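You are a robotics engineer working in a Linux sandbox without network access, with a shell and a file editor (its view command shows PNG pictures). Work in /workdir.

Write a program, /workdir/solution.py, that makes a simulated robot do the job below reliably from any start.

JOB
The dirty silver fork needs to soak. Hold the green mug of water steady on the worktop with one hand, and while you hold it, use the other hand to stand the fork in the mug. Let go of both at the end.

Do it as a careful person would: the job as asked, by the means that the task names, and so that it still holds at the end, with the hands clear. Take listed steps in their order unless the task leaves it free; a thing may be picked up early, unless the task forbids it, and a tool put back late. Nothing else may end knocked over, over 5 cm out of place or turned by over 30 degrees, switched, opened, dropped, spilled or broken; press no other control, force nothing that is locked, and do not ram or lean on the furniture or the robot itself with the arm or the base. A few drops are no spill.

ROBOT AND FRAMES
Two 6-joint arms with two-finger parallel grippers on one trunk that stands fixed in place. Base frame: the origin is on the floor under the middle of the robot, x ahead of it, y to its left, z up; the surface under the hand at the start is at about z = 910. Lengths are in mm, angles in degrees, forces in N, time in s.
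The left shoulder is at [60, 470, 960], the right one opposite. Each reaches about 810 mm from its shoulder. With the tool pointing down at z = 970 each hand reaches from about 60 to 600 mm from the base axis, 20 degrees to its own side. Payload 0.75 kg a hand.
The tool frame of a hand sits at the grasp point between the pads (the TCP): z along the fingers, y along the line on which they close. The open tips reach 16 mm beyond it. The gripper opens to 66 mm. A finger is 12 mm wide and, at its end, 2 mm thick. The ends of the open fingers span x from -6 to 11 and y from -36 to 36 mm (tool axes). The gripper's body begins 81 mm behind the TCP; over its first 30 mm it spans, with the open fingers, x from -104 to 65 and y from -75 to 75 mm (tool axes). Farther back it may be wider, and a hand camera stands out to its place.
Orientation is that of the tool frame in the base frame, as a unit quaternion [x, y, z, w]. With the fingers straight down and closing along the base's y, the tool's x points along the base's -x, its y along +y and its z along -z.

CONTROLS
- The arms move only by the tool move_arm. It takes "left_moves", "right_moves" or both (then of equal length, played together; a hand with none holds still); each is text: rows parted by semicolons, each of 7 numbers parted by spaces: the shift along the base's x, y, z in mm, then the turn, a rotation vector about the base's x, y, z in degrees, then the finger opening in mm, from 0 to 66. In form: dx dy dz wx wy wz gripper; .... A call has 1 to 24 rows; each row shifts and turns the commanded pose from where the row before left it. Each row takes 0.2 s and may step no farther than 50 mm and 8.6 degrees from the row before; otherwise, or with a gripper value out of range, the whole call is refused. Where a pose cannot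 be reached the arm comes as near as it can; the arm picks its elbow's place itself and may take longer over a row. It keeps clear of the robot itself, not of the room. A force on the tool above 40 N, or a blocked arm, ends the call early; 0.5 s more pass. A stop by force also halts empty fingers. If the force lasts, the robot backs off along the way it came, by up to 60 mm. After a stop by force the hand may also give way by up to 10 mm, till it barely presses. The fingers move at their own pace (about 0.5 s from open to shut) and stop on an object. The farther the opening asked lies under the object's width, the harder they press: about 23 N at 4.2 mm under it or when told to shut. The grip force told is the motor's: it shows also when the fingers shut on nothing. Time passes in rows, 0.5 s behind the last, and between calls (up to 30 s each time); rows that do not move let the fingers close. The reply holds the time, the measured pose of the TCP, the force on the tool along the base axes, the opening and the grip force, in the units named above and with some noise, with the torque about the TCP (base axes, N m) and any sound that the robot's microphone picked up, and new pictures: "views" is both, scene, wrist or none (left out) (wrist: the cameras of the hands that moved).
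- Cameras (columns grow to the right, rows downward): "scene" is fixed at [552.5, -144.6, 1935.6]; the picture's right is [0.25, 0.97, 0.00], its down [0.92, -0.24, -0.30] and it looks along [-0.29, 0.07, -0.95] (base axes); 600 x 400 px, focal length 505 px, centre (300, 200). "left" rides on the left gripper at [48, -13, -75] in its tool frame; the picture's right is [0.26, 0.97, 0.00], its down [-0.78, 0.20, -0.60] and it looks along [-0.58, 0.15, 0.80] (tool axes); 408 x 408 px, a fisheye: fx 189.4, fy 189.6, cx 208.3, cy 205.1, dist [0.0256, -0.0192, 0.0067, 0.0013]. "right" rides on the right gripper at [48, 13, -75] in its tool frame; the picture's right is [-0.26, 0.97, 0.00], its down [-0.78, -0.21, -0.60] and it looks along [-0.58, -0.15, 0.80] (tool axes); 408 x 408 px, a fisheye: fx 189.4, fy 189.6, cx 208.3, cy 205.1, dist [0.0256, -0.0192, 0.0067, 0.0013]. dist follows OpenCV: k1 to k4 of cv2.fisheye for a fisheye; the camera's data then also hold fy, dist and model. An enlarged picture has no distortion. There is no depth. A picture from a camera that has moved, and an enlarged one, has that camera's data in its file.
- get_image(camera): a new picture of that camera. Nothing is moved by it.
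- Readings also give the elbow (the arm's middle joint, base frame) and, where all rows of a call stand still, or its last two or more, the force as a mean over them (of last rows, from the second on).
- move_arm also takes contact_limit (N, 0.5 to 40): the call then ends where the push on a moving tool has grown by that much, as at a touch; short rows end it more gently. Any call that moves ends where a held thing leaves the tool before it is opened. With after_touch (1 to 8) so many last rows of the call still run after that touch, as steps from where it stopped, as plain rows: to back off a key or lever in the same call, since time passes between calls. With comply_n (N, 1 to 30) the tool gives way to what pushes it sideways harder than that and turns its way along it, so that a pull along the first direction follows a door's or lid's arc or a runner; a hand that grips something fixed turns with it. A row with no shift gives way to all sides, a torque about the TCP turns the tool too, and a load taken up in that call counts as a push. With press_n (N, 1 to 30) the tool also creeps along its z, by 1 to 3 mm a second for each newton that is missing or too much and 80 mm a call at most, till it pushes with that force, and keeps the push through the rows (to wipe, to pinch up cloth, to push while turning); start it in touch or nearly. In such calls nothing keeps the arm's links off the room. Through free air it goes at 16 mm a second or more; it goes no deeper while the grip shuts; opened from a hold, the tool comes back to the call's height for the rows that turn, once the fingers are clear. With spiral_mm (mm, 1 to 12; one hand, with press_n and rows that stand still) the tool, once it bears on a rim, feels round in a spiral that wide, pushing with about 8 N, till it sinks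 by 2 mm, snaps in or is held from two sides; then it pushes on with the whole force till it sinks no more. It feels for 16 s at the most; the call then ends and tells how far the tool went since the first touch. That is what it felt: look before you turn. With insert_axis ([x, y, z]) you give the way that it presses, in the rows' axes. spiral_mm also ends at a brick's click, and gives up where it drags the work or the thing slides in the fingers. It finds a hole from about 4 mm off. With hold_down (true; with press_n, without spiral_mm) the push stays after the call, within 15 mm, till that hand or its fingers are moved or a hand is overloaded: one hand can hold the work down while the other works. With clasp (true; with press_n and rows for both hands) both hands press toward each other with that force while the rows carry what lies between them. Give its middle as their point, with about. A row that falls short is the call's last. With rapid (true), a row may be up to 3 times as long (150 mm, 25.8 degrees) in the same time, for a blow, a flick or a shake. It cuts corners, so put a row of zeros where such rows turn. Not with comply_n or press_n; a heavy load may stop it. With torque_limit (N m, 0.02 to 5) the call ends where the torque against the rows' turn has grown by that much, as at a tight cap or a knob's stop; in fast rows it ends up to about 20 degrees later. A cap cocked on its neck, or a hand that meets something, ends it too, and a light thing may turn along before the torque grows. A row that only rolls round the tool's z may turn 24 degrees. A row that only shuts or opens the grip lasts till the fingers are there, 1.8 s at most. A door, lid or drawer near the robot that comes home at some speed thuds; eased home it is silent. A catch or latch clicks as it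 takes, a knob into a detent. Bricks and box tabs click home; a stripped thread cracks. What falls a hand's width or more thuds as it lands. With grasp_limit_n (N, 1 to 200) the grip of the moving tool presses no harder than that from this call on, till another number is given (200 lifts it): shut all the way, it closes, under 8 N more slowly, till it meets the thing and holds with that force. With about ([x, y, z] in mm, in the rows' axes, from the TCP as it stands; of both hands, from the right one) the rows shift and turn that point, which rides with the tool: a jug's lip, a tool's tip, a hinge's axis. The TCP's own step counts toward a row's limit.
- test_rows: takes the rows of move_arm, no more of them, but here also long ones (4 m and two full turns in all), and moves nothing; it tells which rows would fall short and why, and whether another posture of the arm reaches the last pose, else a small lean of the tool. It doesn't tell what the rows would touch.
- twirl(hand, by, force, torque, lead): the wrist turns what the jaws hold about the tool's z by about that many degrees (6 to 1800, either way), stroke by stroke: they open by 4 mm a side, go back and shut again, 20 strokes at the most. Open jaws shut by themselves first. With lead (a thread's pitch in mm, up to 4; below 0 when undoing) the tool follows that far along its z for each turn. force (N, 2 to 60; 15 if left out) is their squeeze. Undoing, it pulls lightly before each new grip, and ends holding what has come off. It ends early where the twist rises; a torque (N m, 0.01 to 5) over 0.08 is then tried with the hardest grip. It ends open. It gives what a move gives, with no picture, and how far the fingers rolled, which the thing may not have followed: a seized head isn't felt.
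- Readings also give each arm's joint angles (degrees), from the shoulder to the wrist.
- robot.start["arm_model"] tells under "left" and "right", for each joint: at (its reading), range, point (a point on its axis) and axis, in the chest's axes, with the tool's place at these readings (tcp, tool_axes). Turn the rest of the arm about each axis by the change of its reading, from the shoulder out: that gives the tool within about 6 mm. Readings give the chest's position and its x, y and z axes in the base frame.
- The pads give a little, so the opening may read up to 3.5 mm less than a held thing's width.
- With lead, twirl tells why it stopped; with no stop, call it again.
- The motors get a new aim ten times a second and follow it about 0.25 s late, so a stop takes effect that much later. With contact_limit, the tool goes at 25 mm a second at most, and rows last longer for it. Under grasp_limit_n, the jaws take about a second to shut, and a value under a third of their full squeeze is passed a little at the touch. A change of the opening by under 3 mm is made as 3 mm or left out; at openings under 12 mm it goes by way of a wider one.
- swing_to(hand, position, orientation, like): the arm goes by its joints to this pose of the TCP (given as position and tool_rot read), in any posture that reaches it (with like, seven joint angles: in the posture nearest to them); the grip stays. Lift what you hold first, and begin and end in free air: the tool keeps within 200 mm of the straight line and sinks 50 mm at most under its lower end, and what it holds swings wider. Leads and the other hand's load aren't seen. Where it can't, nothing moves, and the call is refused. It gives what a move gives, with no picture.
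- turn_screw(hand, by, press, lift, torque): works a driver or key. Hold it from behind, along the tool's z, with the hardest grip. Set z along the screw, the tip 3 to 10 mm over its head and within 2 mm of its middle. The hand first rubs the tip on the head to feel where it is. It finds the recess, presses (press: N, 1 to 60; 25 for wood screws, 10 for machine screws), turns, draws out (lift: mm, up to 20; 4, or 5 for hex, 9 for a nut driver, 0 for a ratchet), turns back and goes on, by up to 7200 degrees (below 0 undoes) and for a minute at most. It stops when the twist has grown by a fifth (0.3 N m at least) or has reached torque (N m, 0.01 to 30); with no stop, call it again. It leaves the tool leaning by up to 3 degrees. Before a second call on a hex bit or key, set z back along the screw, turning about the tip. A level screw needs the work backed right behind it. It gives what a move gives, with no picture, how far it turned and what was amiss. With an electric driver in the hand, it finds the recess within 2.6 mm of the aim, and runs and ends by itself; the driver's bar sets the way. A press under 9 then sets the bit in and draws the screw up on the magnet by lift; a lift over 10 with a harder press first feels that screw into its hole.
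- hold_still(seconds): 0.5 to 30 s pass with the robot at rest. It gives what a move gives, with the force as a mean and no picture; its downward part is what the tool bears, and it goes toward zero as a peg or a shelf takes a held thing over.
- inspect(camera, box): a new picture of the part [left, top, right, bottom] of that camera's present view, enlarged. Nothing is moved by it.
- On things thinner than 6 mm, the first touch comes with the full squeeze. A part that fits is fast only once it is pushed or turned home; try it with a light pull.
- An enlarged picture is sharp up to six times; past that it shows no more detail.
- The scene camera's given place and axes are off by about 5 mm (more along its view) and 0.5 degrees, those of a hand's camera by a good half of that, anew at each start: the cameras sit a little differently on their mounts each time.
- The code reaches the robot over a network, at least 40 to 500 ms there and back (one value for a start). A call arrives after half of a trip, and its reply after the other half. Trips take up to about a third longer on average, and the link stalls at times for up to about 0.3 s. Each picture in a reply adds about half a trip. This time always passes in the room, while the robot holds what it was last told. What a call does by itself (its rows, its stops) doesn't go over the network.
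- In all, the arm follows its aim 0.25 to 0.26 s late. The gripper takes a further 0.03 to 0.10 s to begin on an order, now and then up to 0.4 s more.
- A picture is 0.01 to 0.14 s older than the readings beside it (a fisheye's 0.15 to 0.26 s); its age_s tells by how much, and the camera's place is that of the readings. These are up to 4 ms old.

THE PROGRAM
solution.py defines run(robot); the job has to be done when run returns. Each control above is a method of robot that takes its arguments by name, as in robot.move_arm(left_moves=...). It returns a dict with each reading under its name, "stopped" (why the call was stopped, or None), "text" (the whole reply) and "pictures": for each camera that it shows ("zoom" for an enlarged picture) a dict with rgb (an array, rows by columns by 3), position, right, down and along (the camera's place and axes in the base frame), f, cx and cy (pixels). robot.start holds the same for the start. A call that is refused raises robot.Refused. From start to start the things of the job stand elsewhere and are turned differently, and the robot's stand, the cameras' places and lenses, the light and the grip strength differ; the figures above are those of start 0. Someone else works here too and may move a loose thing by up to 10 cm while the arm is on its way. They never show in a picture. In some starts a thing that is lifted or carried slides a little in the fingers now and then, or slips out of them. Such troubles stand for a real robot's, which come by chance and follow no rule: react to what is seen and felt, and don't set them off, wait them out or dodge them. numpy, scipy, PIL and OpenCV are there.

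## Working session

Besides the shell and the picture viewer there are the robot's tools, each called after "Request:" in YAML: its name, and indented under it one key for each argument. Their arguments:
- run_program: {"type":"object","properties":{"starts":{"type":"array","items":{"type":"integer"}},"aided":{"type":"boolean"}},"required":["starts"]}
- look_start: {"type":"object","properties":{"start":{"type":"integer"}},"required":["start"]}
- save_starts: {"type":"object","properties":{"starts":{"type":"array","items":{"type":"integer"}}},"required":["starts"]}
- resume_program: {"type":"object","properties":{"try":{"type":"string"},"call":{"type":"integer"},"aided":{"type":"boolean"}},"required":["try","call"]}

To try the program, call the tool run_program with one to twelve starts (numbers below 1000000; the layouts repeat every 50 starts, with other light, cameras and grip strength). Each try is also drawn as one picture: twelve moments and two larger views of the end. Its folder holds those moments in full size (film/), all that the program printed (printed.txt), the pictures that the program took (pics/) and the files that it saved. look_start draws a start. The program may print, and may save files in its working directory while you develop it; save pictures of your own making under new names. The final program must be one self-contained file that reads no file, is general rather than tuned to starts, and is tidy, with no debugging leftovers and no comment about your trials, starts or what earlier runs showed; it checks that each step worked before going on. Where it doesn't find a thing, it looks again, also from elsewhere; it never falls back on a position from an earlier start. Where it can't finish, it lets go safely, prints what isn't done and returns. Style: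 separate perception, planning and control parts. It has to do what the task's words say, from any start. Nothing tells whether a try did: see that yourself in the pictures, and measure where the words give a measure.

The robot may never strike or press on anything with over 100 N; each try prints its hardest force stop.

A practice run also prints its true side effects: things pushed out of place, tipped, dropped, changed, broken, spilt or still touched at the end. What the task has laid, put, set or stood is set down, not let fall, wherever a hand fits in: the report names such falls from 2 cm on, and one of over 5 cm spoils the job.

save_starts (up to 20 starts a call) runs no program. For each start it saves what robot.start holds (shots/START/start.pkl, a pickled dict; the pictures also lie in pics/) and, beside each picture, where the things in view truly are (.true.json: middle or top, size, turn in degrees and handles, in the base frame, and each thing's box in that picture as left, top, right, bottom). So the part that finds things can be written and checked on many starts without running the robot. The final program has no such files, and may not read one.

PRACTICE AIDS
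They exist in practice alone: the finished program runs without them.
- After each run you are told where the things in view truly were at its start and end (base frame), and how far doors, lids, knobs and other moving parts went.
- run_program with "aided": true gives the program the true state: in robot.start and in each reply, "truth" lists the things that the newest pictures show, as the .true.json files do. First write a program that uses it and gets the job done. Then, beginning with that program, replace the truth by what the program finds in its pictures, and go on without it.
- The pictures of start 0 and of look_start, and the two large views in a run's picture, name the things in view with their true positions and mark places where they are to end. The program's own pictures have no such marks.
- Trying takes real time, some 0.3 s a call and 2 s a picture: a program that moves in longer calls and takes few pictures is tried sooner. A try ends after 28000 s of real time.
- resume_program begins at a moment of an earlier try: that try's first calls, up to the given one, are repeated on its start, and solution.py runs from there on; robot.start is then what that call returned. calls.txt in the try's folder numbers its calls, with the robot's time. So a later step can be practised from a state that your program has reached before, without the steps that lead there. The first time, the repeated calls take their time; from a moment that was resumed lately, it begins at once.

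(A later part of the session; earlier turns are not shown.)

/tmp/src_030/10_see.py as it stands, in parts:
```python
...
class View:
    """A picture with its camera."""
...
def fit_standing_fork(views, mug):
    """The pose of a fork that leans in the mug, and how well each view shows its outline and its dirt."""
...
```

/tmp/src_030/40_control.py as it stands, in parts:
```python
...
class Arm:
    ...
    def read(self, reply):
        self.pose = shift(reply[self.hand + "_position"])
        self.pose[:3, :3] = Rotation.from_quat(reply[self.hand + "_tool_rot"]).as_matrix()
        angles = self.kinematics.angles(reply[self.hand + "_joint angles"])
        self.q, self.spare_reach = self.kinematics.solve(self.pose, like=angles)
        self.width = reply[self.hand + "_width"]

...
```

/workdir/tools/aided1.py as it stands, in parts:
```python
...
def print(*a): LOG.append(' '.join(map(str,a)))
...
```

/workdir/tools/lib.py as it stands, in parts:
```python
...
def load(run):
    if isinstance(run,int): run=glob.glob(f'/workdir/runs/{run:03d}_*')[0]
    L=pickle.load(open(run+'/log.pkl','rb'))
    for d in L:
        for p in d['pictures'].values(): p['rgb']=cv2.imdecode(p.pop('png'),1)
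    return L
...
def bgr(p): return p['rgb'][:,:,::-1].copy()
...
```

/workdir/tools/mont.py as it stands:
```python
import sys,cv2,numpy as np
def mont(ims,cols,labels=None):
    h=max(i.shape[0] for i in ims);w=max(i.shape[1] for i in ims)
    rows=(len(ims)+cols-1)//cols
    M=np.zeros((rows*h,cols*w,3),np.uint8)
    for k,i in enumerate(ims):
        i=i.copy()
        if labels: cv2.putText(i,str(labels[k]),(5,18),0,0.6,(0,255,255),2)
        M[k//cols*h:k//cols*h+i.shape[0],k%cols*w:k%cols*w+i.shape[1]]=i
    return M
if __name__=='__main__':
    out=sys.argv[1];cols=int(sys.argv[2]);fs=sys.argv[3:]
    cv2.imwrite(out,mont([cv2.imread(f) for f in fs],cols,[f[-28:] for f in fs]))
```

```bash
cd /workdir && cat src/30_kin.py src/31_plan.py
```

```text
# ======================================================================================
# Planning
# ======================================================================================

class Kinematics:
    """One arm as a chain: swivel, shoulder, elbow, forearm roll, wrist bend, tool roll."""

    TOOL_AT_ZERO = np.array([[0, 0, 1, 0], [0, 1, 0, 0], [-1, 0, 0, 0], [0, 0, 0, 1]], float)
    USED = [0, 1, 3, 4, 5, 6]

    def __init__(self, hand, start):
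        model = start["arm_model"][hand]
        points = np.array(model["point"]) + start["chest position"]
        shoulder, elbow, wrist = points[[1, 3, 5]]
        self.hand, self.shoulder = hand, shoulder
        self.upper, self.fore = np.linalg.norm(elbow - shoulder), np.linalg.norm(wrist - elbow)
        self.palm = np.linalg.norm(np.add(model["tcp"], start["chest position"]) - wrist)
        mirror = np.sign(model["axis"][0][2])
        self.signs = np.array([mirror, 1, 1, mirror, 1, mirror])
        self.low, self.high = np.array(model["range"])[self.USED].T
        at = self.angles(model["at"])
        upper = elbow - shoulder
        self.crook = np.degrees(np.arctan2(upper @ heading(at[0]), upper[2])) - at[1]  # the elbow's angle when straight
        self.reserve = 8.0  # how much reach a plan has to leave unused

    def angles(self, reading):
        return np.array(reading)[self.USED] * self.signs

    def joints(self, q):
        """Where the elbow and the wrist are."""
        out = heading(q[..., 0])
        lean, dip = np.radians(q[..., 1:2] + self.crook), np.radians(q[..., 1:2] + q[..., 2:3] - 90)
        elbow = self.shoulder + self.upper * (np.sin(lean) * out + np.cos(lean) * Z)
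        return elbow, elbow + self.fore * (np.cos(dip) * out - np.sin(dip) * Z)

    def forward(self, q):
        q = np.asarray(q, float)
        return (shift(self.joints(q)[1]) @ about(Z, q[..., 0]) @ about(Y, q[..., 1] + q[..., 2] - 90)
                @ about(X, q[..., 3]) @ about(Y, q[..., 4]) @ about(X, q[..., 5])
                @ self.TOOL_AT_ZERO @ shift(self.palm * Z))

    def solve(self, pose, like=None):
        """Joint angles for tool poses, and how much reach is left (below 0: out of reach).

        Of the wrist's two postures it is the one with the less rolled forearm, or the one
        that is nearer to the angles in like."""
        offset = place(pose) - self.palm * pose[..., :3, 2] - self.shoulder
        distance = np.linalg.norm(offset, axis=-1)
        a, b = self.upper, self.fore
        span = np.clip(distance, abs(a - b) + 1, a + b)
        inner = np.degrees(np.arccos(np.clip((a * a + b * b - span ** 2) / (2 * a * b), -1, 1)))
        rise = np.degrees(np.arcsin(offset[..., 2] / distance)
                          + np.arccos(np.clip((a * a + span ** 2 - b * b) / (2 * a * span), -1, 1)))
        swivel, shoulder, elbow = bearing(offset), 90 - rise - self.crook, 180 + self.crook - inner
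        m = about(Y, 90 - shoulder - elbow) @ about(Z, -swivel) @ pose @ self.TOOL_AT_ZERO.T
        bend = np.degrees(np.arccos(np.clip(m[..., 0, 0], -1, 1)))
        roll = np.degrees(np.arctan2(m[..., 1, 0], -m[..., 2, 0]))
        spin = np.degrees(np.arctan2(m[..., 0, 1], m[..., 0, 2]))
        first = np.stack([swivel, shoulder, elbow, roll, bend, spin], -1)
        second = np.stack([swivel, shoulder, elbow, wrap(roll + 180), -bend, wrap(spin + 180)], -1)
        if like is None:
            swap = np.abs(roll) > 135
        else:
            swap = np.abs(second - like).sum(-1) < np.abs(first - like).sum(-1)
        return np.where(swap[..., None], second, first), a + b - distance

    def strain(self, q, spare_reach):
        """A cost that grows toward the limits of the arm and is infinite at them."""
        margin = np.minimum(q - self.low, self.high - q)[..., [0, 1, 3, 4, 5]].min(-1)
        cost = (ramp(margin, 20, 4) + 1.5 * ramp(spare_reach, 55, 8) + 0.8 * ramp(np.abs(q[..., 4]), 22, 0)
                + 0.3 * ramp(-np.abs(q[..., 3]), -80, -140))
        return np.where((margin < 4) | (spare_reach < self.reserve) | (q[..., 2] > self.high[2] - 12), np.inf, cost)

    def balls(self, q, opening, held=None):
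        """Balls that cover the gripper, the links, and the fork if it is held at this pose in the tool."""
        tool = self.forward(q)
        elbow, wrist = self.joints(q)
        links = [wrist + t * (elbow - wrist) for t in (0.17, 0.35, 0.55, 0.78, 1.0)]
        links += [elbow + t * (self.shoulder - elbow) for t in (0.25, 0.5)]
        links = np.stack(links, -2)
        parts = [carry_balls(tool, hand_balls(self.hand, opening)),
                 np.concatenate([links, np.full(links.shape[:-1] + (1,), 38.0)], -1)]
        if held is not None:
            parts.append(carry_balls(tool @ held, fork_balls()))
        return np.concatenate(parts, -2)


def ramp(value, free, full):
    """0 on the far side of free, 1 at full, growing as a square."""
    return np.maximum((free - value) / (free - full), 0.0) ** 2


def clearance(first, second):
    """The least distance between two sets of balls; leading axes are broadcast."""
    middle = np.array([450.0, 0.0, 1000.0, 0.0])
    first, second = (first - middle).astype(np.float32), (second - middle).astype(np.float32)
    a, b = first[..., :3], second[..., :3]
    squares = (a * a).sum(-1)[..., :, None] + (b * b).sum(-1)[..., None, :] - 2 * a @ np.swapaxes(b, -1, -2)
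    return (np.sqrt(np.maximum(squares, 0)) - first[..., :, None, 3] - second[..., None, :, 3]).min((-1, -2))


def mug_clearance(balls, mug):
    """The least distance from the balls to the mug, taken as a solid body with its handle."""
    local = carry(inverse(mug), balls[..., :3])
    side, above = np.hypot(local[..., 0], local[..., 1]) - MUG_RADIUS, local[..., 2] - MUG_HEIGHT
    body = np.hypot(np.maximum(side, 0), np.maximum(above, 0)) + np.minimum(np.maximum(side, above), 0)
    handle = carry_balls(mug, np.column_stack([HANDLE_LINE[::2], np.full(7, HANDLE_WIDTH / 2)]))
    return np.minimum((body - balls[..., 3]).min(-1), clearance(balls, handle))


def height(balls):
    """How far the lowest of the balls is above the worktop."""
    return (balls[..., 2] - balls[..., 3]).min(-1) - WORKTOP


# ---- The ways to take the fork, to hold the mug and to stand the fork in it ----------

FORK_OPENING = 34.0                     # how far the fingers are open round the fork
HOLD_KINDS = ("astride its handle", "through its handle", "by its wall")
HOLD_OPENINGS = (44.0, 30.0, 30.0)      # how far the fingers are open round the mug, for each kind
HOLD_WIDTHS = (14.0, 10.0, 6.0)
BACK_OFF = 65.0                         # from how far back a hand looks at what it is to take
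HOVER = 35.0                            # how high the tines wait above the rim
MUG_SLIDE = 39.0                        # how far the mug is slid if it is out of reach
DEPTH = MUG_HEIGHT - MUG_FLOOR


def other(hand):
    return HANDS[1 - HANDS.index(hand)]


def fork_grip(along, pitch, cant, flip):
    """The tool's pose on the fork's footprint, with the finger ends down at the worktop.

    along: where the fingers cross the handle; pitch: the angle from the tines' direction down
    to the fingers'; cant: the lean to the side; flip: 180 turns the camera to the other side."""
    tool = about(X, cant) @ about(Y, pitch) @ Kinematics.TOOL_AT_ZERO @ about(Z, flip)
    slope = np.abs(tool[..., 2, 0])
    tips = np.stack(np.broadcast_arrays(
        along + 3 * tool[..., 0, 2], 0.0, TIP_HALF_WIDTH * slope + 5 * np.abs(tool[..., 2, 1])), -1)
    return shift(tips) @ tool @ shift(-TIP_REACH * Z)


def mug_grips():
    """Ways to hold the mug: tool poses in its frame, their costs, and the index of their kind."""
    slope, swing, flip = grid((25, 35, 45, 55, 65, 78, 90), (-36, -24, -12, 0, 12, 24, 36), (0, 180))
    arc = np.minimum(slope, 58)
    bar = np.array([52.0, 0, 60.5]) + 21.3 * about(Y, -arc)[..., :3, 0]
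    astride = (shift(bar) @ about(Z, 180.0) @ about(Y, arc) @ about(Z, swing) @ about(Y, slope - arc), flip,
               0.5 * (swing / 30) ** 2 + 0.3 * ((slope - 45) / 40) ** 2)
    slope, swing, flip = grid((26, 34, 42, 50), (-92, -78, -64, -50, 50, 64, 78, 92), (0, 180))
    through = (shift([72.5, 0, 57.0]) @ about(Z, 180 + swing) @ about(Y, slope), flip,
               0.9 + 0.3 * (swing / 90) ** 2 + 0.3 * ((slope - 30) / 20) ** 2)
    where, side, slope, flip = grid(np.arange(45, 316, 15), (-90, 90), (36, 44, 54, 66, 80), (0, 180))
    wall = (MUG_BORE + 1) * heading(where) + (MUG_HEIGHT - 5) * Z
    pinch = (shift(wall) @ about(Z, where + side) @ about(Y, slope), flip, 1.8 + 0.4 * ((slope - 60) / 20) ** 2)
    kinds = (astride, through, pinch)
    tool = Kinematics.TOOL_AT_ZERO @ shift(-4 * Z)
    return (np.concatenate([pose @ tool @ about(Z, flip) for pose, flip, _ in kinds]),
            np.concatenate([cost + 0.15 * (flip > 0) for _, flip, cost in kinds]),
            np.concatenate([np.full(len(cost), k) for k, (_, _, cost) in enumerate(kinds)]))


def fork_in_mug(facing, toward, lean):
    """The fork's pose with its tips on the mug's floor, relative to the middle of the mug's foot.

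    It faces one way, and its handle leans toward another way by the angle lean."""
    upright = about(Z, facing) @ about(Y, 90.0 + FORK_RISE) @ shift(-FORK_TIP)
    aside = 0.5 * DEPTH * np.tan(np.radians(lean))
    tips = MUG_FLOOR * Z - np.asarray(aside)[..., None] * heading(toward) + 5 * heading(facing)
    return shift(tips) @ about(heading(toward + 90), lean) @ upright


def fork_on_way(final, rise):
    """The fork's pose when its tips are this far above their final place, and nearer the middle."""
    share = min(rise / DEPTH, 1.0)
    return shift((spot(final, FORK_TIP) - 5 * final[..., :3, 2]) * [-share, -share, 0] + rise * Z) @ final


def leaning_balls(mug):
    """Balls that cover a fork in the mug, whichever way it leans."""
    ways = heading(np.arange(0, 360, 30.0))
    return carry_balls(mug, np.concatenate([np.column_stack([out * ways + up * Z, np.full(12, 20.0)])
                                            for out, up in ((55, 120), (85, 150))]))


def lookout(hand, x, y, z, inward, pitch):
    """A tool pose high over the worktop from which the hand's camera looks ahead and inward."""
    side = 1 if hand == "left" else -1
    return shift([x, side * y, WORKTOP + z]) @ about(Z, -side * inward) @ about(Y, pitch) @ Kinematics.TOOL_AT_ZERO


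def backed_off(tool, distance=BACK_OFF):
    return tool @ shift(-distance * Z)


def cheapest(cost, count):
    order = np.argsort(cost)[:count]
    return order[np.isfinite(cost[order])]


@dataclass
class Holds:
    """Ways to hold the mug, one in each row."""
    grips: np.ndarray
    costs: np.ndarray
    kinds: np.ndarray
    balls: np.ndarray     # of the arm that holds
    leaving: np.ndarray   # of that arm as it lets go and backs off


@dataclass
class Finish:
    """How the job is ended, once the fork is in a hand."""
    cost: float
    hold: np.ndarray      # the holding tool in the mug's frame
    kind: int
    final: np.ndarray     # the fork, as fork_in_mug gives it


@dataclass
class Pick:
    """Which hand takes the fork and how; with lay_at, only to lay it there for a better grip."""
    cost: float
    hand: str
    grip: np.ndarray
    lay_at: np.ndarray = None


@dataclass
class Slide:
    """How the mug is slid into reach."""
    cost: float
    hand: str
    hold: np.ndarray
    kind: int
    offset: np.ndarray


class Planner:
    def __init__(self, start):
        self.arms = {hand: Kinematics(hand, start) for hand in HANDS}
        self.worktop = None
        self.shunned = []  # tool poses at which a step has gone wrong more than once

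    def risk(self, balls):
        return 2.5 * ramp(self.worktop.headroom(balls), 30, 0)

    def line(self, hand, poses):
        """Joint angles and the cost for tool poses that are passed in turn (first axis)."""
        arm = self.arms[hand]
        q, spare = arm.solve(poses, like=arm.solve(poses[0])[0])
        jump = np.abs(np.diff(q, axis=0)).max((0, -1))
        cost = arm.strain(q, spare).max(0) + 0.8 * ramp(-jump, -25, -100)
        for tool in self.shunned:
            cost += np.exp(-(((poses - tool) / [0.6, 0.6, 0.6, 60]) ** 2).sum((-1, -2))).max(0)
        return q, np.where(jump > 100, np.inf, cost)

    def picks(self, hand, tools, mug):
        """The cost of taking the fork, or laying it down, with each of these tool poses."""
        q, cost = self.line(hand, np.stack([tools, backed_off(tools), shift(25 * Z) @ tools]))
        usable = cost < 4
        cost[~usable] = np.inf
        if usable.any():
            balls = self.arms[hand].balls(q[:2, usable], 50.0)
            near, low = mug_clearance(balls, mug).min(0), height(balls[0, :, FINGER_BALLS:])
            cost[usable] += np.where((near < 12) | (low < 8), np.inf,
                                     ramp(near, 45, 12) + 0.7 * ramp(low, 40, 8) + self.risk(balls[0]))
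        return cost

    def holds(self, hand, mug, count=36):
        """The best ways for this hand to hold the mug."""
        arm = self.arms[hand]
        grips, cost, kinds = mug_grips()
        q, strain = self.line(hand, np.stack([mug @ grips, backed_off(mug @ grips)]))
        balls = np.concatenate([arm.balls(q[0, kinds == k], width) for k, width in enumerate(HOLD_WIDTHS)])
        near, low = mug_clearance(balls[:, FINGER_BALLS:], mug), height(balls[:, FINGER_BALLS:])
        cost += strain + np.where((near < 12) | (low < 20), np.inf, 0.5 * ramp(low, 60, 20) + self.risk(balls))
        best = np.concatenate([cheapest(np.where(kinds == k, cost, np.inf), count) for k in range(len(HOLD_KINDS))])
        leaving = np.concatenate(list(arm.balls(q[:, best], 30.0)), -2)
        return Holds(grips[best], cost[best], kinds[best], balls[best], leaving)

    def finish(self, hand, held, mug, holds, count=50):
        """The best way to stand the fork, which this hand holds at the pose held, in the held mug."""
        arm, foot = self.arms[hand], shift(place(mug))
        facing, side, lean = np.concatenate([
            grid(np.arange(0, 360, 15), (0, 40, -40, 90, -90, 140, -140, 180), (8, 16, 23)),
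            grid(np.arange(0, 360, 5), (0,), (27, 31))], 1)
        final = fork_in_mug(facing, facing + side, lean)
        tools = [foot @ fork_on_way(final, rise) @ inverse(held) for rise in (0, DEPTH / 2, DEPTH + HOVER)]
        q, cost = self.line(hand, np.stack([backed_off(tools[0], 45)] + tools))
        cost += 0.5 * ((lean - 19) / 11) ** 2 + 0.4 * np.abs(np.sin(np.radians(side)))
        usable = np.flatnonzero(np.isfinite(cost))
        if not len(usable) or not len(holds.costs):
            return None
        balls = arm.balls(q[1, usable], FORK_OPENING)
        near, low = mug_clearance(balls, mug), height(balls)
        cost[usable] += np.where((near < 4) | (low < 18), np.inf,
                                 3 * ramp(near, 28, 8) + 0.5 * ramp(low, 80, 25) + self.risk(balls))
        spread = [cheapest(np.where(facing // 30 == sector, cost, np.inf), 4) for sector in range(12)]
        best = np.unique(np.concatenate(spread + [cheapest(cost, count // 2)]))
        if not len(best):
            return None
        swept = arm.balls(q[1:, best], FORK_OPENING, held)
        swept[:, :, -len(fork_balls()):, 3] -= 8
        swept = np.concatenate(list(swept), -2)
        at_rest = foot @ fork_in_mug(facing[best], (facing + side)[best], np.full(len(best), 33.0))
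        room = np.stack([clearance(one, holds.balls) for one in swept])
        after = clearance(carry_balls(at_rest, fork_balls()[:5])[:, None], holds.leaving[None])
        total = cost[best, None] + holds.costs + 3 * ramp(room, 35, 8) + ramp(after, 35, 8)
        total[(room < 4) | (after < 4)] = np.inf
        i, j = np.unravel_index(np.argmin(total), total.shape)
        if not np.isfinite(total[i, j]):
            return None
        return Finish(total[i, j], holds.grips[j], int(holds.kinds[j]), final[best[i]])

    def useful_grips(self, lie, mug):
        """The grips on a fork that lies so with which the job can be ended: (cost, hand, along, pitch, flip)."""
        found = []
        for hand in HANDS:
            holds = self.holds(other(hand), mug)
            for along, pitches, extra in ((-46, (48, 60, 75, 90, 105), 0.0), (-64, (44, 52, 62, 80, 100), 0.8)):
                for pitch, flip in itertools.product(pitches, (180, 0)):
                    finish = self.finish(hand, inverse(fork_grip(along, pitch, 0.0, flip)) @ lie, mug, holds)
                    if finish:
                        blind = (flip == 0) * (0.3 + ramp(pitch, 75, 48))
                        found.append((finish.cost + extra + blind, hand, along, pitch, flip))
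                if found and min(found)[0] < 1.5:
                    break
        return sorted(found)

    def pick(self, fork, mug):
        """The best way to take the fork from where it lies, or None."""
        grips = self.useful_grips(fork.lie, mug)
        options = []
        cants = np.array([0.0, -5, 5, -10, 10, -15, 15])
        for cost, hand, along, pitch, flip in grips:
            tools = fork_grip(along, pitch, cants, flip)
            askew = (cants / 10) ** 2 * (0.8 if along > -50 else 2.0)
            costs = cost + askew + self.picks(hand, fork.footprint @ tools, mug)
            options.append(Pick(costs.min(), hand, tools[costs.argmin()]))
        if grips and min(o.cost for o in options) > grips[0][0] + 1.5:
            options += self.detours(fork, mug, grips[:6])
        return min((o for o in options if np.isfinite(o.cost)), key=lambda o: o.cost, default=None)

    def detours(self, fork, mug, grips):
        """Ways to lay the fork where one of these grips can take it."""
        x, y, yaw = grid(np.arange(290, 560, 30), np.arange(-330, 331, 30), np.arange(0, 360, 20))
        spots = standing(x, y, yaw)
        balls = carry_balls(spots @ fork.lie, fork_balls())
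        free = (self.worktop.room(balls) > 25) & (mug_clearance(balls, mug) > 50)
        spots = spots[free]
        if not len(spots):
            return []
        then = np.min([cost + self.picks(hand, spots @ fork_grip(along, pitch, 0.0, flip), mug)
                       for cost, hand, along, pitch, flip in grips], 0)
        then += 1.5 + np.linalg.norm(place(spots) - place(fork.footprint), axis=-1) / 600
        best = cheapest(then, 400)
        spots, then = spots[best], then[best]
        along, pitch, cant, flip = grid((-25, 0), (48, 60, 75, 90, 105, 120, 132), np.arange(-27, 28, 9), (0, 180))
        tools = fork_grip(along, pitch, cant, flip)
        options = []
        for hand in HANDS:
            first = self.picks(hand, fork.footprint @ tools, mug) + (cant / 12) ** 2 + 0.2 * (along > -10)
            for k in cheapest(first, 24 if len(spots) else 0):
                total = first[k] + then + self.picks(hand, spots @ tools[k], mug)
                q = self.arms[hand].solve(np.concatenate([[fork.footprint], spots]) @ tools[k])[0]
                total += np.abs(q[1:] - q[0]).max(-1) / 300
                options.append(Pick(total.min(), hand, tools[k], spots[total.argmin()]))
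        return options

    def draw_out(self, hand, fork, grip, mug):
        """The shift along the fork that draws it from under a rim before it is lifted; None if no rim is near."""
        lengths = np.array([0.0, -22, 22, -44, 44])
        shifts = shift(lengths[:, None] * fork.footprint[:3, 0])
        balls = carry_balls(shifts @ fork.pose, fork_balls())
        effort = np.minimum(self.picks(hand, shifts @ fork.footprint @ grip, mug), 99)
        cost = (2 * ramp(self.worktop.headroom(balls + [0, 0, 55, 0]), 45, 0) + np.abs(lengths) / 200
                + ramp(mug_clearance(balls, mug), 25, 5) * (lengths != 0) + 0.5 * np.maximum(effort - effort[0], 0))
        return shifts[cost.argmin()] if cost.argmin() else None

    def slide(self, fork, mug):
        """The best short slide of the mug, for when it stands where the hands can't work together."""
        options = []
        for offset in MUG_SLIDE * heading(np.arange(0, 360, 30.0)):
            moved = shift(offset) @ mug
            body = carry_balls(moved, np.array([[0, 0, 70, MUG_RADIUS], [60, 0, 60, 15]]))
            if self.worktop.headroom(body) < 8 or mug_clearance(carry_balls(fork.pose, fork_balls()), moved) < 25:
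                continue
            pick = self.pick(fork, moved)
            for hand in HANDS if pick else ():
                holds = self.holds(hand, mug)
                ends = moved @ holds.grips
                costs = holds.costs + self.line(hand, np.stack([ends, backed_off(ends)]))[1]
                options += [Slide(pick.cost + 0.3 * costs[k], hand, holds.grips[k], holds.kinds[k], offset)
                            for k in cheapest(costs, 1)]
        return min(options, key=lambda o: o.cost, default=None)

    def viewpoints(self, hand, mug, others, then, best_slope=0.0, not_along=Z):
        """Tool poses from which this hand's camera sees the mug and the tines over it, the best first.

        They look from other sides than the tool does at the pose then, which comes next."""
        arm = self.arms[hand]
        way, slope, distance = grid(np.arange(0, 360, 12), (12, 24, 36, 48, 60), (100, 135, 170))
        tools = (shift(spot(mug, (MUG_HEIGHT + 55) * Z)) @ about(Z, way) @ about(Y, slope)
                 @ Kinematics.TOOL_AT_ZERO @ shift(-distance[:, None] * Z))
        q, spare = arm.solve(tools)
        balls = arm.balls(q, OPEN)
        room = np.minimum(clearance(balls, others), mug_clearance(balls, mug))
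        alike = np.cos(np.radians(way - bearing(place(mug) - place(then)))) ** 2
        cost = (arm.strain(q, spare) + self.risk(balls) + np.where(room < 20, np.inf, 2 * ramp(room, 55, 20))
                + ramp(height(balls), 60, 20) + np.abs(q - arm.solve(then)[0]).max(-1) / 90
                + alike ** 2 + 1.5 * ramp(-np.abs(heading(way) @ not_along), -0.7, -1)
                + ((slope - best_slope) / 50) ** 2 + ((distance - 125) / 80) ** 2)
        return tools[sorted(np.concatenate([cheapest(np.where(way // 36 == k, cost, np.inf), 1) for k in range(10)]),
                            key=cost.__getitem__)]

    def route(self, hand, start, goal, opening, mug, others, held=None):
        """Joint angles from start to goal that keep the arm, and the fork in it, clear of things."""
        arm = self.arms[hand]

        def room(q):
            balls = arm.balls(q, opening, held)
            if self.worktop is None:
                return np.stack([height(balls), height(balls) - 130, clearance(balls, others), height(balls)], -1)
            return np.stack([height(balls), mug_clearance(balls, mug), clearance(balls, others),
                             self.worktop.headroom(balls)], -1)

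        def trouble(path):
            wanted = np.minimum(room(path[[0, -1]]), 45.0) - 3
            sweep = np.cumsum(np.linalg.norm(np.diff(path, axis=0, prepend=path[:1]) * [2, 2, 2, 1, 1, 1], axis=-1))
            ease = np.minimum(wanted[0] + 0.6 * sweep[:, None], wanted[1] + 0.6 * (sweep[-1] - sweep[:, None]))
            lack = np.maximum(np.minimum(ease, 45.0) - room(path), 0).max(0)
            tool = arm.forward(path)
            cost = lack @ [1, 1, 1, 0.3] + sweep[-1] / 40 + max(place(tool)[:, 2].max() - WORKTOP - 330, 0) / 10
            if held is not None:
                cost += np.maximum(self.worktop.front + 60 - place(tool @ held)[:, 0], 0).max() / 8
            return cost

        def through(*corners):
            legs = [np.linspace(a, b, 2 + int(np.abs(b - a).max() / 4))[1:] for a, b in zip(corners, corners[1:])]
            return np.concatenate([[corners[0]]] + legs)

        def raised(q, by):
            return np.clip(q + by * np.array([0, -1, -0.2, 0, 0, 0]), arm.low + 4, arm.high - 4)

        paths = [through(start, goal)]
        paths += [through(start, raised((start + goal) / 2, by), goal) for by in (6, 14, 24)]
        paths += [through(start, raised(start, a), raised(goal, b), goal)
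                  for a, b in itertools.product((0, 7, 15, 26), repeat=2) if a or b]
        for share, by in itertools.product((0, 1), (0, 10, 22)):
            corner = np.concatenate([(start, goal)[share][:3], (goal, start)[share][3:]])
            paths.append(through(start, raised((start, goal)[0], by), raised(corner, by), raised(goal, by), goal))
        return min(paths, key=trouble)
```

```bash
cd /workdir && cat tools/lib.py tools/dev.py tools/fits.py tools/sum.py tools/trace.py; cat /tmp/ed.py /tmp/q.py
```

```text
import glob,pickle,json,sys,time
sys.path.insert(0,'/workdir/tools')
for f in sorted(glob.glob('/workdir/src/*.py')): exec(compile(open(f).read(),f,'exec'))
np.set_printoptions(precision=1,suppress=True,linewidth=170)
def yaw_of(pose): return bearing(pose[..., :3, 0])
def shot(s):
    st=pickle.load(open(f'/workdir/shots/{s}/start.pkl','rb'))
    T=json.load(open(f'/workdir/shots/{s}/pics/000_scene.true.json'))['things']
    return st,*true_poses(T)
def true_poses(T):
    m=[t for t in T if t['name']=='dirty mug' and t['foot_top_z'][0]<914]
    f=[t for t in T if t['name']=='dirty fork']
    mug=fork=None
    if m: m=m[0];c=np.array(m['centre'])-18.8*heading(m['yaw']);mug=standing(c[0],c[1],m['yaw'])
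    if f: f=f[0];fork=standing(*f['centre'][:2],f['yaw'])
    return mug,fork
from mont import mont
def load(run):
    if isinstance(run,int): run=glob.glob(f'/workdir/runs/{run:03d}_*')[0]
    L=pickle.load(open(run+'/log.pkl','rb'))
    for d in L:
        for p in d['pictures'].values(): p['rgb']=cv2.imdecode(p.pop('png'),1)
    return L
def pics(L,tag): return [(d,p) for d in L if d['tag']==tag for c,p in d['pictures'].items() if c=='zoom']
def bgr(p): return p['rgb'][:,:,::-1].copy()
def draw(view_pic,pts,col=(0,255,255),im=None,r=1):
    im=bgr(view_pic) if im is None else im
    for u in View(view_pic).pixels(pts):
        if np.all(np.abs(u)<5000): cv2.circle(im,(int(round(u[0]*4)),int(round(u[1]*4))),r*4,col,-1,cv2.LINE_AA,2)
    return im
def sq(im): return cv2.resize(im,(400,400)) if im.shape[1]<500 else cv2.resize(im,(400,267))
def tfork(T):
    f=[t for t in T if t['name']=='dirty fork'];return f[0] if f else None
# ---------------- dev only ----------------
import pickle
def yaw_of(pose): return bearing(pose[..., :3, 0])
class Rec:
    def __init__(s,robot):
        s.r=robot;s.start=robot.start;s.Refused=robot.Refused;s.log=[];s.tag='';s.truth=robot.start.get('truth');s.arms=None;s.seen={}
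        s.keep('start',{},robot.start)
    def keep(s,name,kw,r):
        d={k:v for k,v in r.items() if k not in('pictures','text')}
        d['pictures']={c:{**{k:v for k,v in p.items() if k!='rgb'},'png':cv2.imencode('.png',p['rgb'])[1]} for c,p in r.get('pictures',{}).items()}
        d['call']=name;d['kw']=kw;d['tag']=s.tag
        if s.arms: d['poses']={h:a.pose.copy() for h,a in s.arms.items()};d['widths']={h:a.width for h,a in s.arms.items()}
        if r.get('truth'): s.truth=r['truth']
        s.log.append(d)
    def __getattr__(s,name):
        def f(**kw):
            r=getattr(s.r,name)(**kw);s.keep(name,kw,r);return r
        return f
    def note(s,**kw): s.log.append(dict(call='note',tag=s.tag,pictures={},**kw))
    def save(s): pickle.dump(s.log,open('log.pkl','wb'))
def true_mug(T):
    m=[t for t in T if t['name']=='dirty mug' and t['foot_top_z'][0]<914.5]
    if m: m=m[0];c=np.array(m['centre'])-18.8*heading(m['yaw']);return standing(c[0],c[1],m['yaw'])
def true_fork(T):
    f=[t for t in T if t['name']=='dirty fork']
    return f[0] if f else None
np.set_printoptions(precision=1,suppress=True,linewidth=170)
# usage: fits.py RUN:idx,idx ...   draws the fits made on the pictures with those log indices
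exec(open('/workdir/tools/lib.py').read())
ims=[];lab=[]
for arg in sys.argv[1:]:
    run,idx=arg.split(':');L=load('/workdir/runs/'+run)
    for i in map(int,idx.split(',')):
        p=list(L[i]['pictures'].values())[0];im=bgr(p)
        for d in L:
            for (k,eye,axes) in d.get('views',[]):
                if k!=i: continue
                v=View(p);v.eye,v.axes=eye,axes;pose=d['result'][0]
                if d['fit']=='fit_mug': pts=np.concatenate([MugSigns(v,place(pose)).marks(pose)[0],HANDLE_LINE]);col=(255,0,255)
                else: pts=ForkSigns(v,place(pose)).marks(pose)[0][:-26:1];col=(0,255,255)
                for u in v.pixels(carry(pose,pts)):
                    if np.all(np.abs(u)<5000): cv2.circle(im,(int(u[0]*4),int(u[1]*4)),3,col,-1,cv2.LINE_AA,2)
        ims.append(im[:400,:400] if im.shape[1]<500 else (im[:,100:500] if 'zoom' in L[i]['pictures'] else cv2.resize(im,(400,267))));lab.append(f'{run[9:]}:{i}')
cv2.imwrite('/workdir/view/v.png',mont(ims,min(4,len(ims)),lab))
# sum.py RUNPREFIX : one line a try, plus troubles
import glob,re,sys,numpy as np
for f in sorted(glob.glob(f'/workdir/runs/{sys.argv[1]}*/log.txt'),key=lambda f:int(re.findall(r'start(\d+)',f)[0])):
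    L=open(f).read().split('\n');g=lambda p:[l for l in L if l.lstrip().startswith(p)]
    print(f.split('/')[3],'picks',[' '.join(l.split()[1:3])+('L' if 'lay(' in l else '') for l in g('pick')],[l.split()[2] for l in g('finish') if len(l.split())>2],'hover',[len(re.findall(r'\[[^\]]*\]',l)[0].split(',')) for l in g('raised_fork')],[l[17:] for l in g('approach_mug')],'stand',[re.findall(r'\[[^\]]*\]',l)[2:4] for l in g('standing_fork')][-1:],g('calls')[0])
    for l in g('!!')+g('Trace')+g('slide_mug')+g('draw_out'):
        if 'left the tool' not in l: print('     ',l[:150])
# usage: trace.py RUN from to
exec(open('/workdir/tools/lib.py').read())
L=load('/workdir/runs/'+sys.argv[1]);a,b=int(sys.argv[2]),int(sys.argv[3])
for i,d in enumerate(L[a:b],a):
    if d['call']!='move_arm': continue
    h='left' if 'left_moves' in d['kw'] else 'right'
    rows=np.array([r.split() for r in d['kw'][h+'_moves'].split(';')],float)
    t=tfork(d['truth']) if d.get('truth') else None
    print(i,d['tag'][:8],h[0],len(rows),'cmd',rows[:,:6].sum(0).round(0),'g',rows[-1,6],'pos',np.round(d[h+'_position']),'q',np.round(np.array(d[h+'_joint angles'])[[0,1,3,4,5,6]]),'F',np.round(d[h+'_force']),'w',d[h+'_width'],(d['stopped'] or '')[:60],'P' if 'press_n' in d['kw'] else '')
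def sub(f,a,b,n=1):
    s=open(f).read();assert s.count(a)>=1,(f,a);assert n!=1 or s.count(a)==1,(f,a,s.count(a));open(f,'w').write(s.replace(a,b))
exec(open('/workdir/tools/lib.py').read())
import os
for run in sorted(glob.glob('/workdir/runs/0*')):
    if not os.path.exists(run+'/log.pkl') or int(run.split('/')[-1][:3])<int(sys.argv[1]): continue
    L=pickle.load(open(run+'/log.pkl','rb'))
    g=[i for i,d in enumerate(L) if d['tag']=='hold_mug' and d['call']=='move_arm' and 'grasp_limit_n' in d['kw']]
    if not g: continue
    i=g[-1];h='left' if 'left_moves' in L[i]['kw'] else 'right'
    P=lambda d:shift(d[h+'_position'])@np.block([[Rotation.from_quat(d[h+'_tool_rot']).as_matrix(),np.zeros((3,1))],[np.zeros((1,3)),1]])
    prev=[d for d in L[:i] if d['call']=='move_arm'][-1]
    later=[d for d in L[i+1:] if d['call']=='move_arm' and d['tag']=='lower_fork']
    if not later: continue
    def mug(d):
        m=[t for t in d.get('truth') or [] if t['name']=='dirty mug' and t['centre'][2]<961.5 and t['size'][2]<100] 
        return m[0] if m else None
    m0=[mug(d) for d in L[:i] if mug(d)];m1=[mug(d) for d in L[i:] if mug(d)]
    s=''
    if m0 and m1:
        a=m0[-1];ax=lambda m:np.array(m['centre'])-18.8*heading(m['yaw'])
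        s=' | held '+str((ax(m1[0])-ax(a)).round(0))+' y%d t%d z%d'%(wrap(m1[0]['yaw']-a['yaw']),m1[0]['tilt'],m1[0]['foot_top_z'][0])+' end '+str((ax(m1[-1])-ax(a)).round(0))+' y%d'%wrap(m1[-1]['yaw']-a['yaw'])
    print(run[14:],h[0],'w',L[i][h+'_width'],'grip',gap(P(prev),P(L[i]))[:3].round(0),'creep',gap(P(L[i]),P(later[-1]))[:3].round(0),round(later[-1]['clock']-L[i]['clock']),'s',s)
```

```bash
cd /workdir && cat tools/devrun.py; cat runs/031_start85/log.txt | cut -c1-220 | head -60
```

```text
# ---- dev run ----
import time,traceback,functools
LOG=[];CUR={}
def say(*a): LOG.append(' '.join(map(str,a)))
def _tf():
    R=CUR['R']
    if not R.truth: return ''
    f=true_fork(R.truth);m=[t for t in R.truth if t['name']=='dirty mug' and t['foot_top_z'][0]<915]
    tm=true_mug(R.truth)
    return ('| F %d %d %d y%d t%d z%d'%(*f['centre'],f['yaw'],f['tilt'],f['foot_top_z'][0]) if f else '| F-')+(' M-' if tm is None else ' M %d %d y%d'%(*place(tm)[:2],yaw_of(tm)))
def _p(p): return 'None' if p is None else '(%d %d %d y%d)'%(*place(p),yaw_of(p))
def _wrapfit(name):
    f=globals()[name]
    @functools.wraps(f)
    def g(*a,**k):
        r=r0=f(*a,**k);R=CUR['R']
        if name=='fit_fork': a=(a[0],a[1].pose,*a[2:]);r=(r[0].pose,*r[1:],np.argmax(r[0].evidence))
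        d=gap(a[1],r[0]) if name not in('fit_held_fork',) else gap(np.eye(4),inverse(a[1])@r[0])
        if name=='fit_standing_fork': d=d[:0]
        if name=='fit_raised_fork': d[:3]=spot(r[0],FORK_TIP)-spot(a[1],FORK_TIP);CUR['tips']=spot(r[0],FORK_TIP)
        vs=a[0] if isinstance(a[0],list) else [a[0]]
        R.note(fit=name,args=a[1:],kw=k,result=r,views=[(v.index,v.eye,v.axes) for v in vs])
        say('   ',name[4:],[v.index for v in vs],d.round(0).astype(int).tolist(),*[np.round(np.asarray(x,float),2).tolist() for x in r[1:]],('tips '+str(CUR['tips'].round(0)) if name=='fit_raised_fork' else ''),_tf() if name in('fit_raised_fork','fit_standing_fork') else '')
        return r0
    globals()[name]=g
for _n in ('fit_mug','fit_fork','fit_held_fork','fit_raised_fork','fit_standing_fork'): _wrapfit(_n)
_vi=View.__init__
def _vinit(s,p): _vi(s,p);s.index=len(CUR['R'].log)-1
View.__init__=_vinit
def _wrap(cls,name,show):
    f=getattr(cls,name)
    def g(s,*a,**k):
        R=CUR['R'];old=R.tag
        if cls is Job: R.tag=name
        t=time.time()
        try: r=f(s,*a,**k)
        except Trouble as e:
            if not getattr(e,'said',0): e.said=1;say('!!',name,e,_tf())
            raise
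        finally: R.tag=old
        m=show(s,a,r)
        if m is not None: say(name,m)
        return r
    setattr(cls,name,g)
def _note(s,**k): CUR['R'].note(**k)
_wrap(Job,'survey',lambda s,a,r:(_note(s,survey=(s.mug,r.pose),heights=((s.planner.worktop.distances==0)*Worktop.HEIGHTS).max(-1).astype(np.uint8)),f'fork{_p(r.pose)} lie{np.argmax(r.evidence)} mug{_p(s.mug)} front {s.planner.worktop.front} {_tf()}')[1])
_wrap(Job,'find_mug_again',lambda s,a,r:f'{_p(s.mug)} {_tf()}')
_wrap(Job,'take_fork',lambda s,a,r:f'w {a[0].width} {_tf()}')
_wrap(Job,'lay_fork',lambda s,a,r:f'{_tf()}')
_wrap(Job,'approach_mug',lambda s,a,r:f'err {r[1].round(0)}')
_wrap(Job,'hold_mug',lambda s,a,r:f'w {a[0].width} {_tf()}')
_wrap(Job,'lower_fork',lambda s,a,r:'')
_wrap(Job,'check_end',lambda s,a,r:_tf())
_wrap(Planner,'pick',lambda s,a,r:None if any(f.name=='slide' for f in traceback.extract_stack()) else r and f'{r.cost:.1f} {r.hand} {"" if r.lay_at is None else "lay"+_p(r.lay_at)} x{r.grip[0,3]:.0f} pitch {np.degrees(np.arccos(r.grip[0,2])):.0f} cant {np.degrees(np.arcsin(r.grip[1,2])):.0f} cam {np.sign(r.grip[1,1]):.0f}')
_wrap(Planner,'draw_out',lambda s,a,r:None if r is None else place(r).round(0))
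_fin=Planner.finish
def _finish(s,*a,**k):
    r=_fin(s,*a,**k)
    if traceback.extract_stack()[-2].name!='useful_grips': say('finish',r and '%.1f %s facing %d'%(r.cost,'HTW'[r.kind],bearing(r.final[:3,2])))
    return r
Planner.finish=_finish
_send=Arm.send
def _snd(s,steps,**k):
    r=_send(s,steps,**k)
    if r: say('!! stop',s.hand,len(CUR['R'].log)-1,r[:90],'q',s.q.round(0))
    return r
Arm.send=_snd
_td=Arm.touch_down
def _tdn(s,floor):
    z=place(s.pose)[2];p=s.pose;r=_td(s,floor);say('    touch',r,'moved',gap(p,s.pose).round(0),'above limit',round(place(s.pose)[2]-floor),'w',s.width);return r
Arm.touch_down=_tdn
_run=run
def run(robot):
    R=CUR['R']=Rec(robot)
    if 'left' not in R.start.get('pictures',{}): R.start=dict(R.start,pictures={c:R.get_image(camera=c)['pictures'][c] for c in ('scene',)+HANDS})
    t=time.time();_ji=Job.__init__
    def ji(s,r): _ji(s,r);R.arms=s.arms
    Job.__init__=ji
    try: _run(R)
    except Exception: say(traceback.format_exc());print('EXC',traceback.format_exc()[-300:])
    finally:
        Job.__init__=_ji;say('calls',len(R.log),'real',round(time.time()-t),'clock',[d['clock'] for d in R.log if 'clock' in d][-1]);R.save();open('log.txt','w').write('\n'.join(LOG)+'\n')
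_wrap(Job,'slide_mug',lambda s,a,r:f'{a[1].hand} {a[1].kind} {a[1].offset} {_tf()}')
    mug [6] [29, -29, 0, 0, 0, 133] 0.59 0.98  
    fork [8] [-3, 7, 0, 0, 0, 5] 0.73 0.54 0.0  
    mug [3] [1, 0, 0, 0, 0, -1] 0.32 0.97  
    mug [4] [-19, 17, 0, 0, 0, -1] 0.42 0.45  
    mug [5] [-3, 39, 0, 0, 0, 0] 0.39 0.66  
survey fork(507 -129 910 y161) lie0 mug(501 94 910 y133) front 336.0 | F 508 -130 921 y162 t0 z910 M 501 96 y133
pick 2.3 right  x-43 pitch 105 cant -5 cam -1
    fork [15] [1, 2, -3, -1, 1, 0] 0.61 0.37 0.0  
    fork [19] [1, -1, 1, 0, 1, 0] 0.6 0.04 0.0  
    touch True moved [ 0.  0. -0.  0. -0.  0.] above limit 24 w 34.2
!! stop right 29 stopped in row 9 (right hand): the held thing left the tool; the commanded pose is now the q [37. 46. 42. -9. 84. 56.]
!! take_fork the fork slipped out of the fingers | F 511 -130 921 y162 t0 z910 M 501 96 y133
    mug [37] [29, -29, 0, 0, 0, 133] 0.59 0.97  
    fork [39] [-6, 6, 0, 0, 0, 2] 0.73 0.54 0.0  
    mug [34] [1, 0, 0, 0, 0, -1] 0.32 0.97  
    mug [35] [-19, 17, 0, 0, 0, -1] 0.42 0.46  
    mug [36] [-4, 39, 0, 0, 0, -1] 0.39 0.61  
survey fork(509 -130 910 y161) lie0 mug(501 95 910 y133) front 336.0 | F 511 -130 921 y162 t0 z910 M 501 96 y133
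pick 2.4 right  x-43 pitch 105 cant -5 cam -1
    fork [46] [0, 2, -4, 1, 1, 0] 0.61 0.41 0.0  
    fork [49] [1, -1, 0, 0, 0, 0] 0.6 0.06 0.0  
    touch True moved [ 0.  0. -5.  0. -0.  0.] above limit 25 w 33.9
    held_fork [56] [-4, -2, -13, -1, 11, 1] 0.82 0.01  
take_fork w 8.7 | F 511 -128 954 y164 t1 z942 M 501 96 y133
    mug [59] [29, -29, 0, 0, 0, 133] 0.6 0.95  
find_mug_again (501 95 910 y133) | F 511 -128 954 y164 t1 z942 M 501 96 y133
finish 1.7 H facing -118
    held_fork [65] [-16, -1, -14, -3, 13, 2] 0.48 0.0  
    mug [69] [0, 0, 0, 0, 0, -1] 0.57 1.01  
    mug [72] [0, 5, -7, 1, -1, -2] 0.35 1.15  
    mug [75] [-7, 6, -2, 1, -1, -1] 0.5 0.62  
    mug [77] [0, 0, 0, 0, 0, -1] 0.58 1.0  
    raised_fork [69, 72, 75] [-3, 21, 4, 5, -5, 1] [0.47, 0.55, 0.57] [0.68, 0.1, 0.31] tips [ 496.  113. 1049.] | F 466 117 1140 y8 t102 z1043 M 501 96 y133
approach_mug err [-3. 21.  4.]
    mug [81] [1, -1, 1, 0, -1, 0] 0.56 0.6  
    mug [88] [0, 1, 0, 0, 0, -1] 0.54 0.44  
hold_mug w 14.5 | F 465 117 1140 y8 t102 z1043 M 502 97 y134
    touch False moved [ -7.  -8. -36.   2.  -2.  -0.] above limit -2 w 8.7
    touch True moved [ -1.  -0. -18.   1.  -1.   0.] above limit 35 w 8.7
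lower_fork 
    mug [106] [29, -33, 0, 0, 0, 133] 0.56 1.06  
find_mug_again (501 95 910 y133) | F 474 103 999 y-1 t62 z908 M 501 96 y133
    mug [108] [0, 0, 0, 0, 0, 0] 0.59 1.01  
    standing_fork [108] [] [0.25] [0.0]  | F 474 103 999 y-1 t62 z908 M 501 96 y133
    mug [112] [-3, 11, 1, 2, 0, 0] 0.4 1.21  
    mug [115] [-4, 9, 2, 2, 0, 1] 0.39 1.42  
    standing_fork [108, 112, 115] [] [0.16, -0.02, -0.0] [-0.0, 0.0, 0.0]  | F 474 103 999 y-1 t62 z908 M 501 96 y133
    mug [120] [-5, 1, -8, 0, 3, 1] 0.36 1.51  
    mug [123] [-4, 1, -9, 0, 3, 1] 0.35 1.55  
    standing_fork [108, 112, 115, 120, 123] [] [0.18, 0.11, 0.17, 0.09, 0.05] [0.0, 0.04, 0.0, 0.0, 0.0]  | F 474 103 999 y-1 t62 z908 M 501 96 y133
!! check_end the fork isn't seen to stand in the mug | F 474 103 999 y-1 t62 z908 M 501 96 y133
    mug [131] [29, -33, 0, 0, 0, 133] 0.57 1.04  
    fork [133] [6, 1, 0, 0, 0, 9] 0.33 -0.0 0.0  
    fork [135] [26, 5, 10, -72, -68, -5] 0.5 0.06 2.0  
    fork [137] [8, -3, 0, 0, 0, 6] 0.19 0.01 0.0  
    fork [139] [23, -4, 10, 45, -89, 11] 0.37 -0.01 3.0  
    fork [141] [10, 23, 10, 44, -89, -9] 0.35 -0.0 2.0  
    fork [143] [11, 2, 0, 0, 0, 0] 0.27 0.0 0.0  
    fork [150] [2, -3, 0, 0, 0, -5] 0.15 0.01 0.0  
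    fork [152] [19, 2, 10, -75, -65, -2] 0.51 0.06 2.0  
```

```bash
cd /workdir && cat > /tmp/raw.py <<'EOF'
exec(open('/workdir/tools/lib.py').read())
ims=[];lab=[]
for arg in sys.argv[1:]:
    run,idx=arg.split(':');L=load('/workdir/runs/'+run)
    for i in map(int,idx.split(',')):
        p=list(L[i]['pictures'].values())[0];im=bgr(p)
        ims.append(im[:400,:400] if im.shape[1]<500 else (im[:,100:500] if 'zoom' in L[i]['pictures'] else cv2.resize(im,(400,267))));lab.append(f'{run[9:]}:{i}')
cv2.imwrite('/workdir/view/v.png',mont(ims,min(4,len(ims)),lab))
EOF
cp /tmp/raw.py tools/raw.py; python3 tools/raw.py 031_start85:108,112,115,120,123; ls runs/031_start85 | head
```

```text
calls.txt
film
film.png
log.pkl
log.txt
pics
printed.txt
solution.py
```

View /workdir/view/v.png

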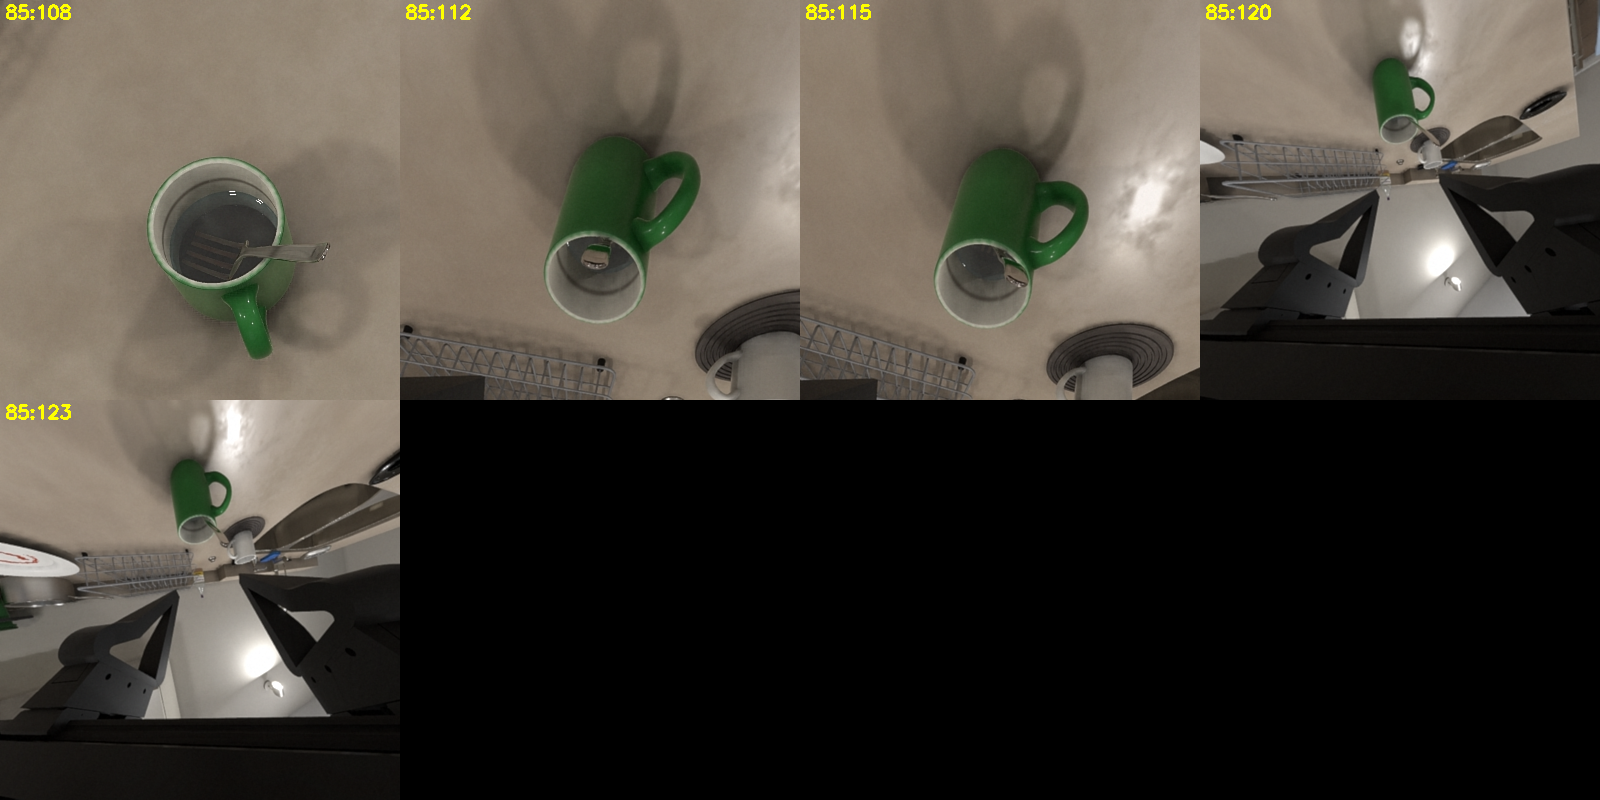

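```bash
cd /workdir && cat > /tmp/st.py <<'EOF'
exec(open('/workdir/tools/lib.py').read())
import os
out=[]
for run in sorted(glob.glob('/workdir/runs/0*')):
    if not os.path.exists(run+'/log.pkl') or int(run.split('/')[-1][:3])<18: continue
    L=pickle.load(open(run+'/log.pkl','rb'))
    def pic(i):
        p=dict(list(L[i]['pictures'].values())[0]);return p
    sf=[d for d in L if d.get('fit')=='fit_standing_fork']
    if not sf: continue
    d=sf[0];i,eye,axes=d['views'][0]
    first=[e for e in L if e.get('fit')=='fit_mug' and e['kw'].get('known_turn')==False]
    e=first[0];j,eye0,axes0=e['views'][0]
    T=[x['truth'] for x in L[:i+1] if x.get('truth')]
    out.append(dict(run=run[14:],pos=(pic(i),eye,axes,d['args'][0]),neg=(pic(j),eye0,axes0,e['result'][0]),score=d['result'][1:],truth=T[-1] if T else None))
pickle.dump(out,open('/tmp/st.pkl','wb'));print(len(out))
EOF
python3 /tmp/st.py
cat > /tmp/st2.py <<'EOF'
exec(open('/workdir/tools/lib.py').read())
D=pickle.load(open('/tmp/st.pkl','rb'))
def V(x):
    p=dict(x[0]);p['rgb']=cv2.imdecode(p.pop('png'),1);v=View(p);v.eye,v.axes=x[1],x[2];return v,x[3]
R=[]
for d in D:
    r=[]
    for k in ('pos','neg'):
        v,m=V(d[k]);pose,o,dirt=fit_standing_fork([v],m);r+=[o[0],dirt[0]]
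    R.append(r)
R=np.array(R);np.set_printoptions(precision=2)
p=R[:,0]+np.minimum(R[:,1],.15);n=R[:,2]+np.minimum(R[:,3],.15)
print(np.sort(p));print(np.sort(n)[::-1]);print([(D[i]['run'],round(p[i],2)) for i in np.argsort(p)[:10]])
EOF
time python3 /tmp/st2.py
```

```text
81
[0.2  0.21 0.24 0.24 0.25 0.38 0.39 0.4  0.41 0.42 0.42 0.43 0.43 0.44 0.44 0.44 0.44 0.45 0.46 0.47 0.48 0.48 0.48 0.48 0.48 0.49 0.49 0.49 0.5  0.5  0.5  0.5  0.51
 0.52 0.52 0.52 0.52 0.52 0.53 0.53 0.53 0.53 0.53 0.53 0.54 0.54 0.54 0.54 0.55 0.55 0.55 0.56 0.56 0.56 0.56 0.57 0.57 0.57 0.57 0.57 0.57 0.57 0.57 0.57 0.58 0.58
 0.58 0.58 0.59 0.59 0.59 0.6  0.61 0.61 0.61 0.62 0.62 0.64 0.66 0.67 0.68]
[0.31 0.28 0.27 0.27 0.26 0.26 0.26 0.24 0.22 0.2  0.19 0.18 0.17 0.17 0.16 0.16 0.16 0.16 0.16 0.15 0.15 0.14 0.14 0.14 0.13 0.13 0.13 0.12 0.12 0.12 0.12 0.12 0.12
 0.11 0.11 0.11 0.11 0.11 0.11 0.11 0.11 0.1  0.1  0.1  0.1  0.1  0.1  0.09 0.09 0.09 0.09 0.09 0.09 0.08 0.08 0.08 0.08 0.08 0.08 0.08 0.08 0.07 0.07 0.07 0.07 0.07
 0.06 0.06 0.06 0.05 0.05 0.05 0.05 0.04 0.04 0.04 0.04 0.03 0.03 0.02 0.02]
[('018_start8', np.float64(0.2)), ('019_start19', np.float64(0.21)), ('031_start84', np.float64(0.24)), ('020_start19', np.float64(0.24)), ('031_start85', np.float64(0.25)), ('030_start68', np.float64(0.38)), ('019_start8', np.float64(0.39)), ('019_start18', np.float64(0.4)), ('030_start62', np.float64(0.41)), ('018_start6', np.float64(0.42))]
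real	1m40.882s
user	1m35.586s
sys	0m5.263s
```

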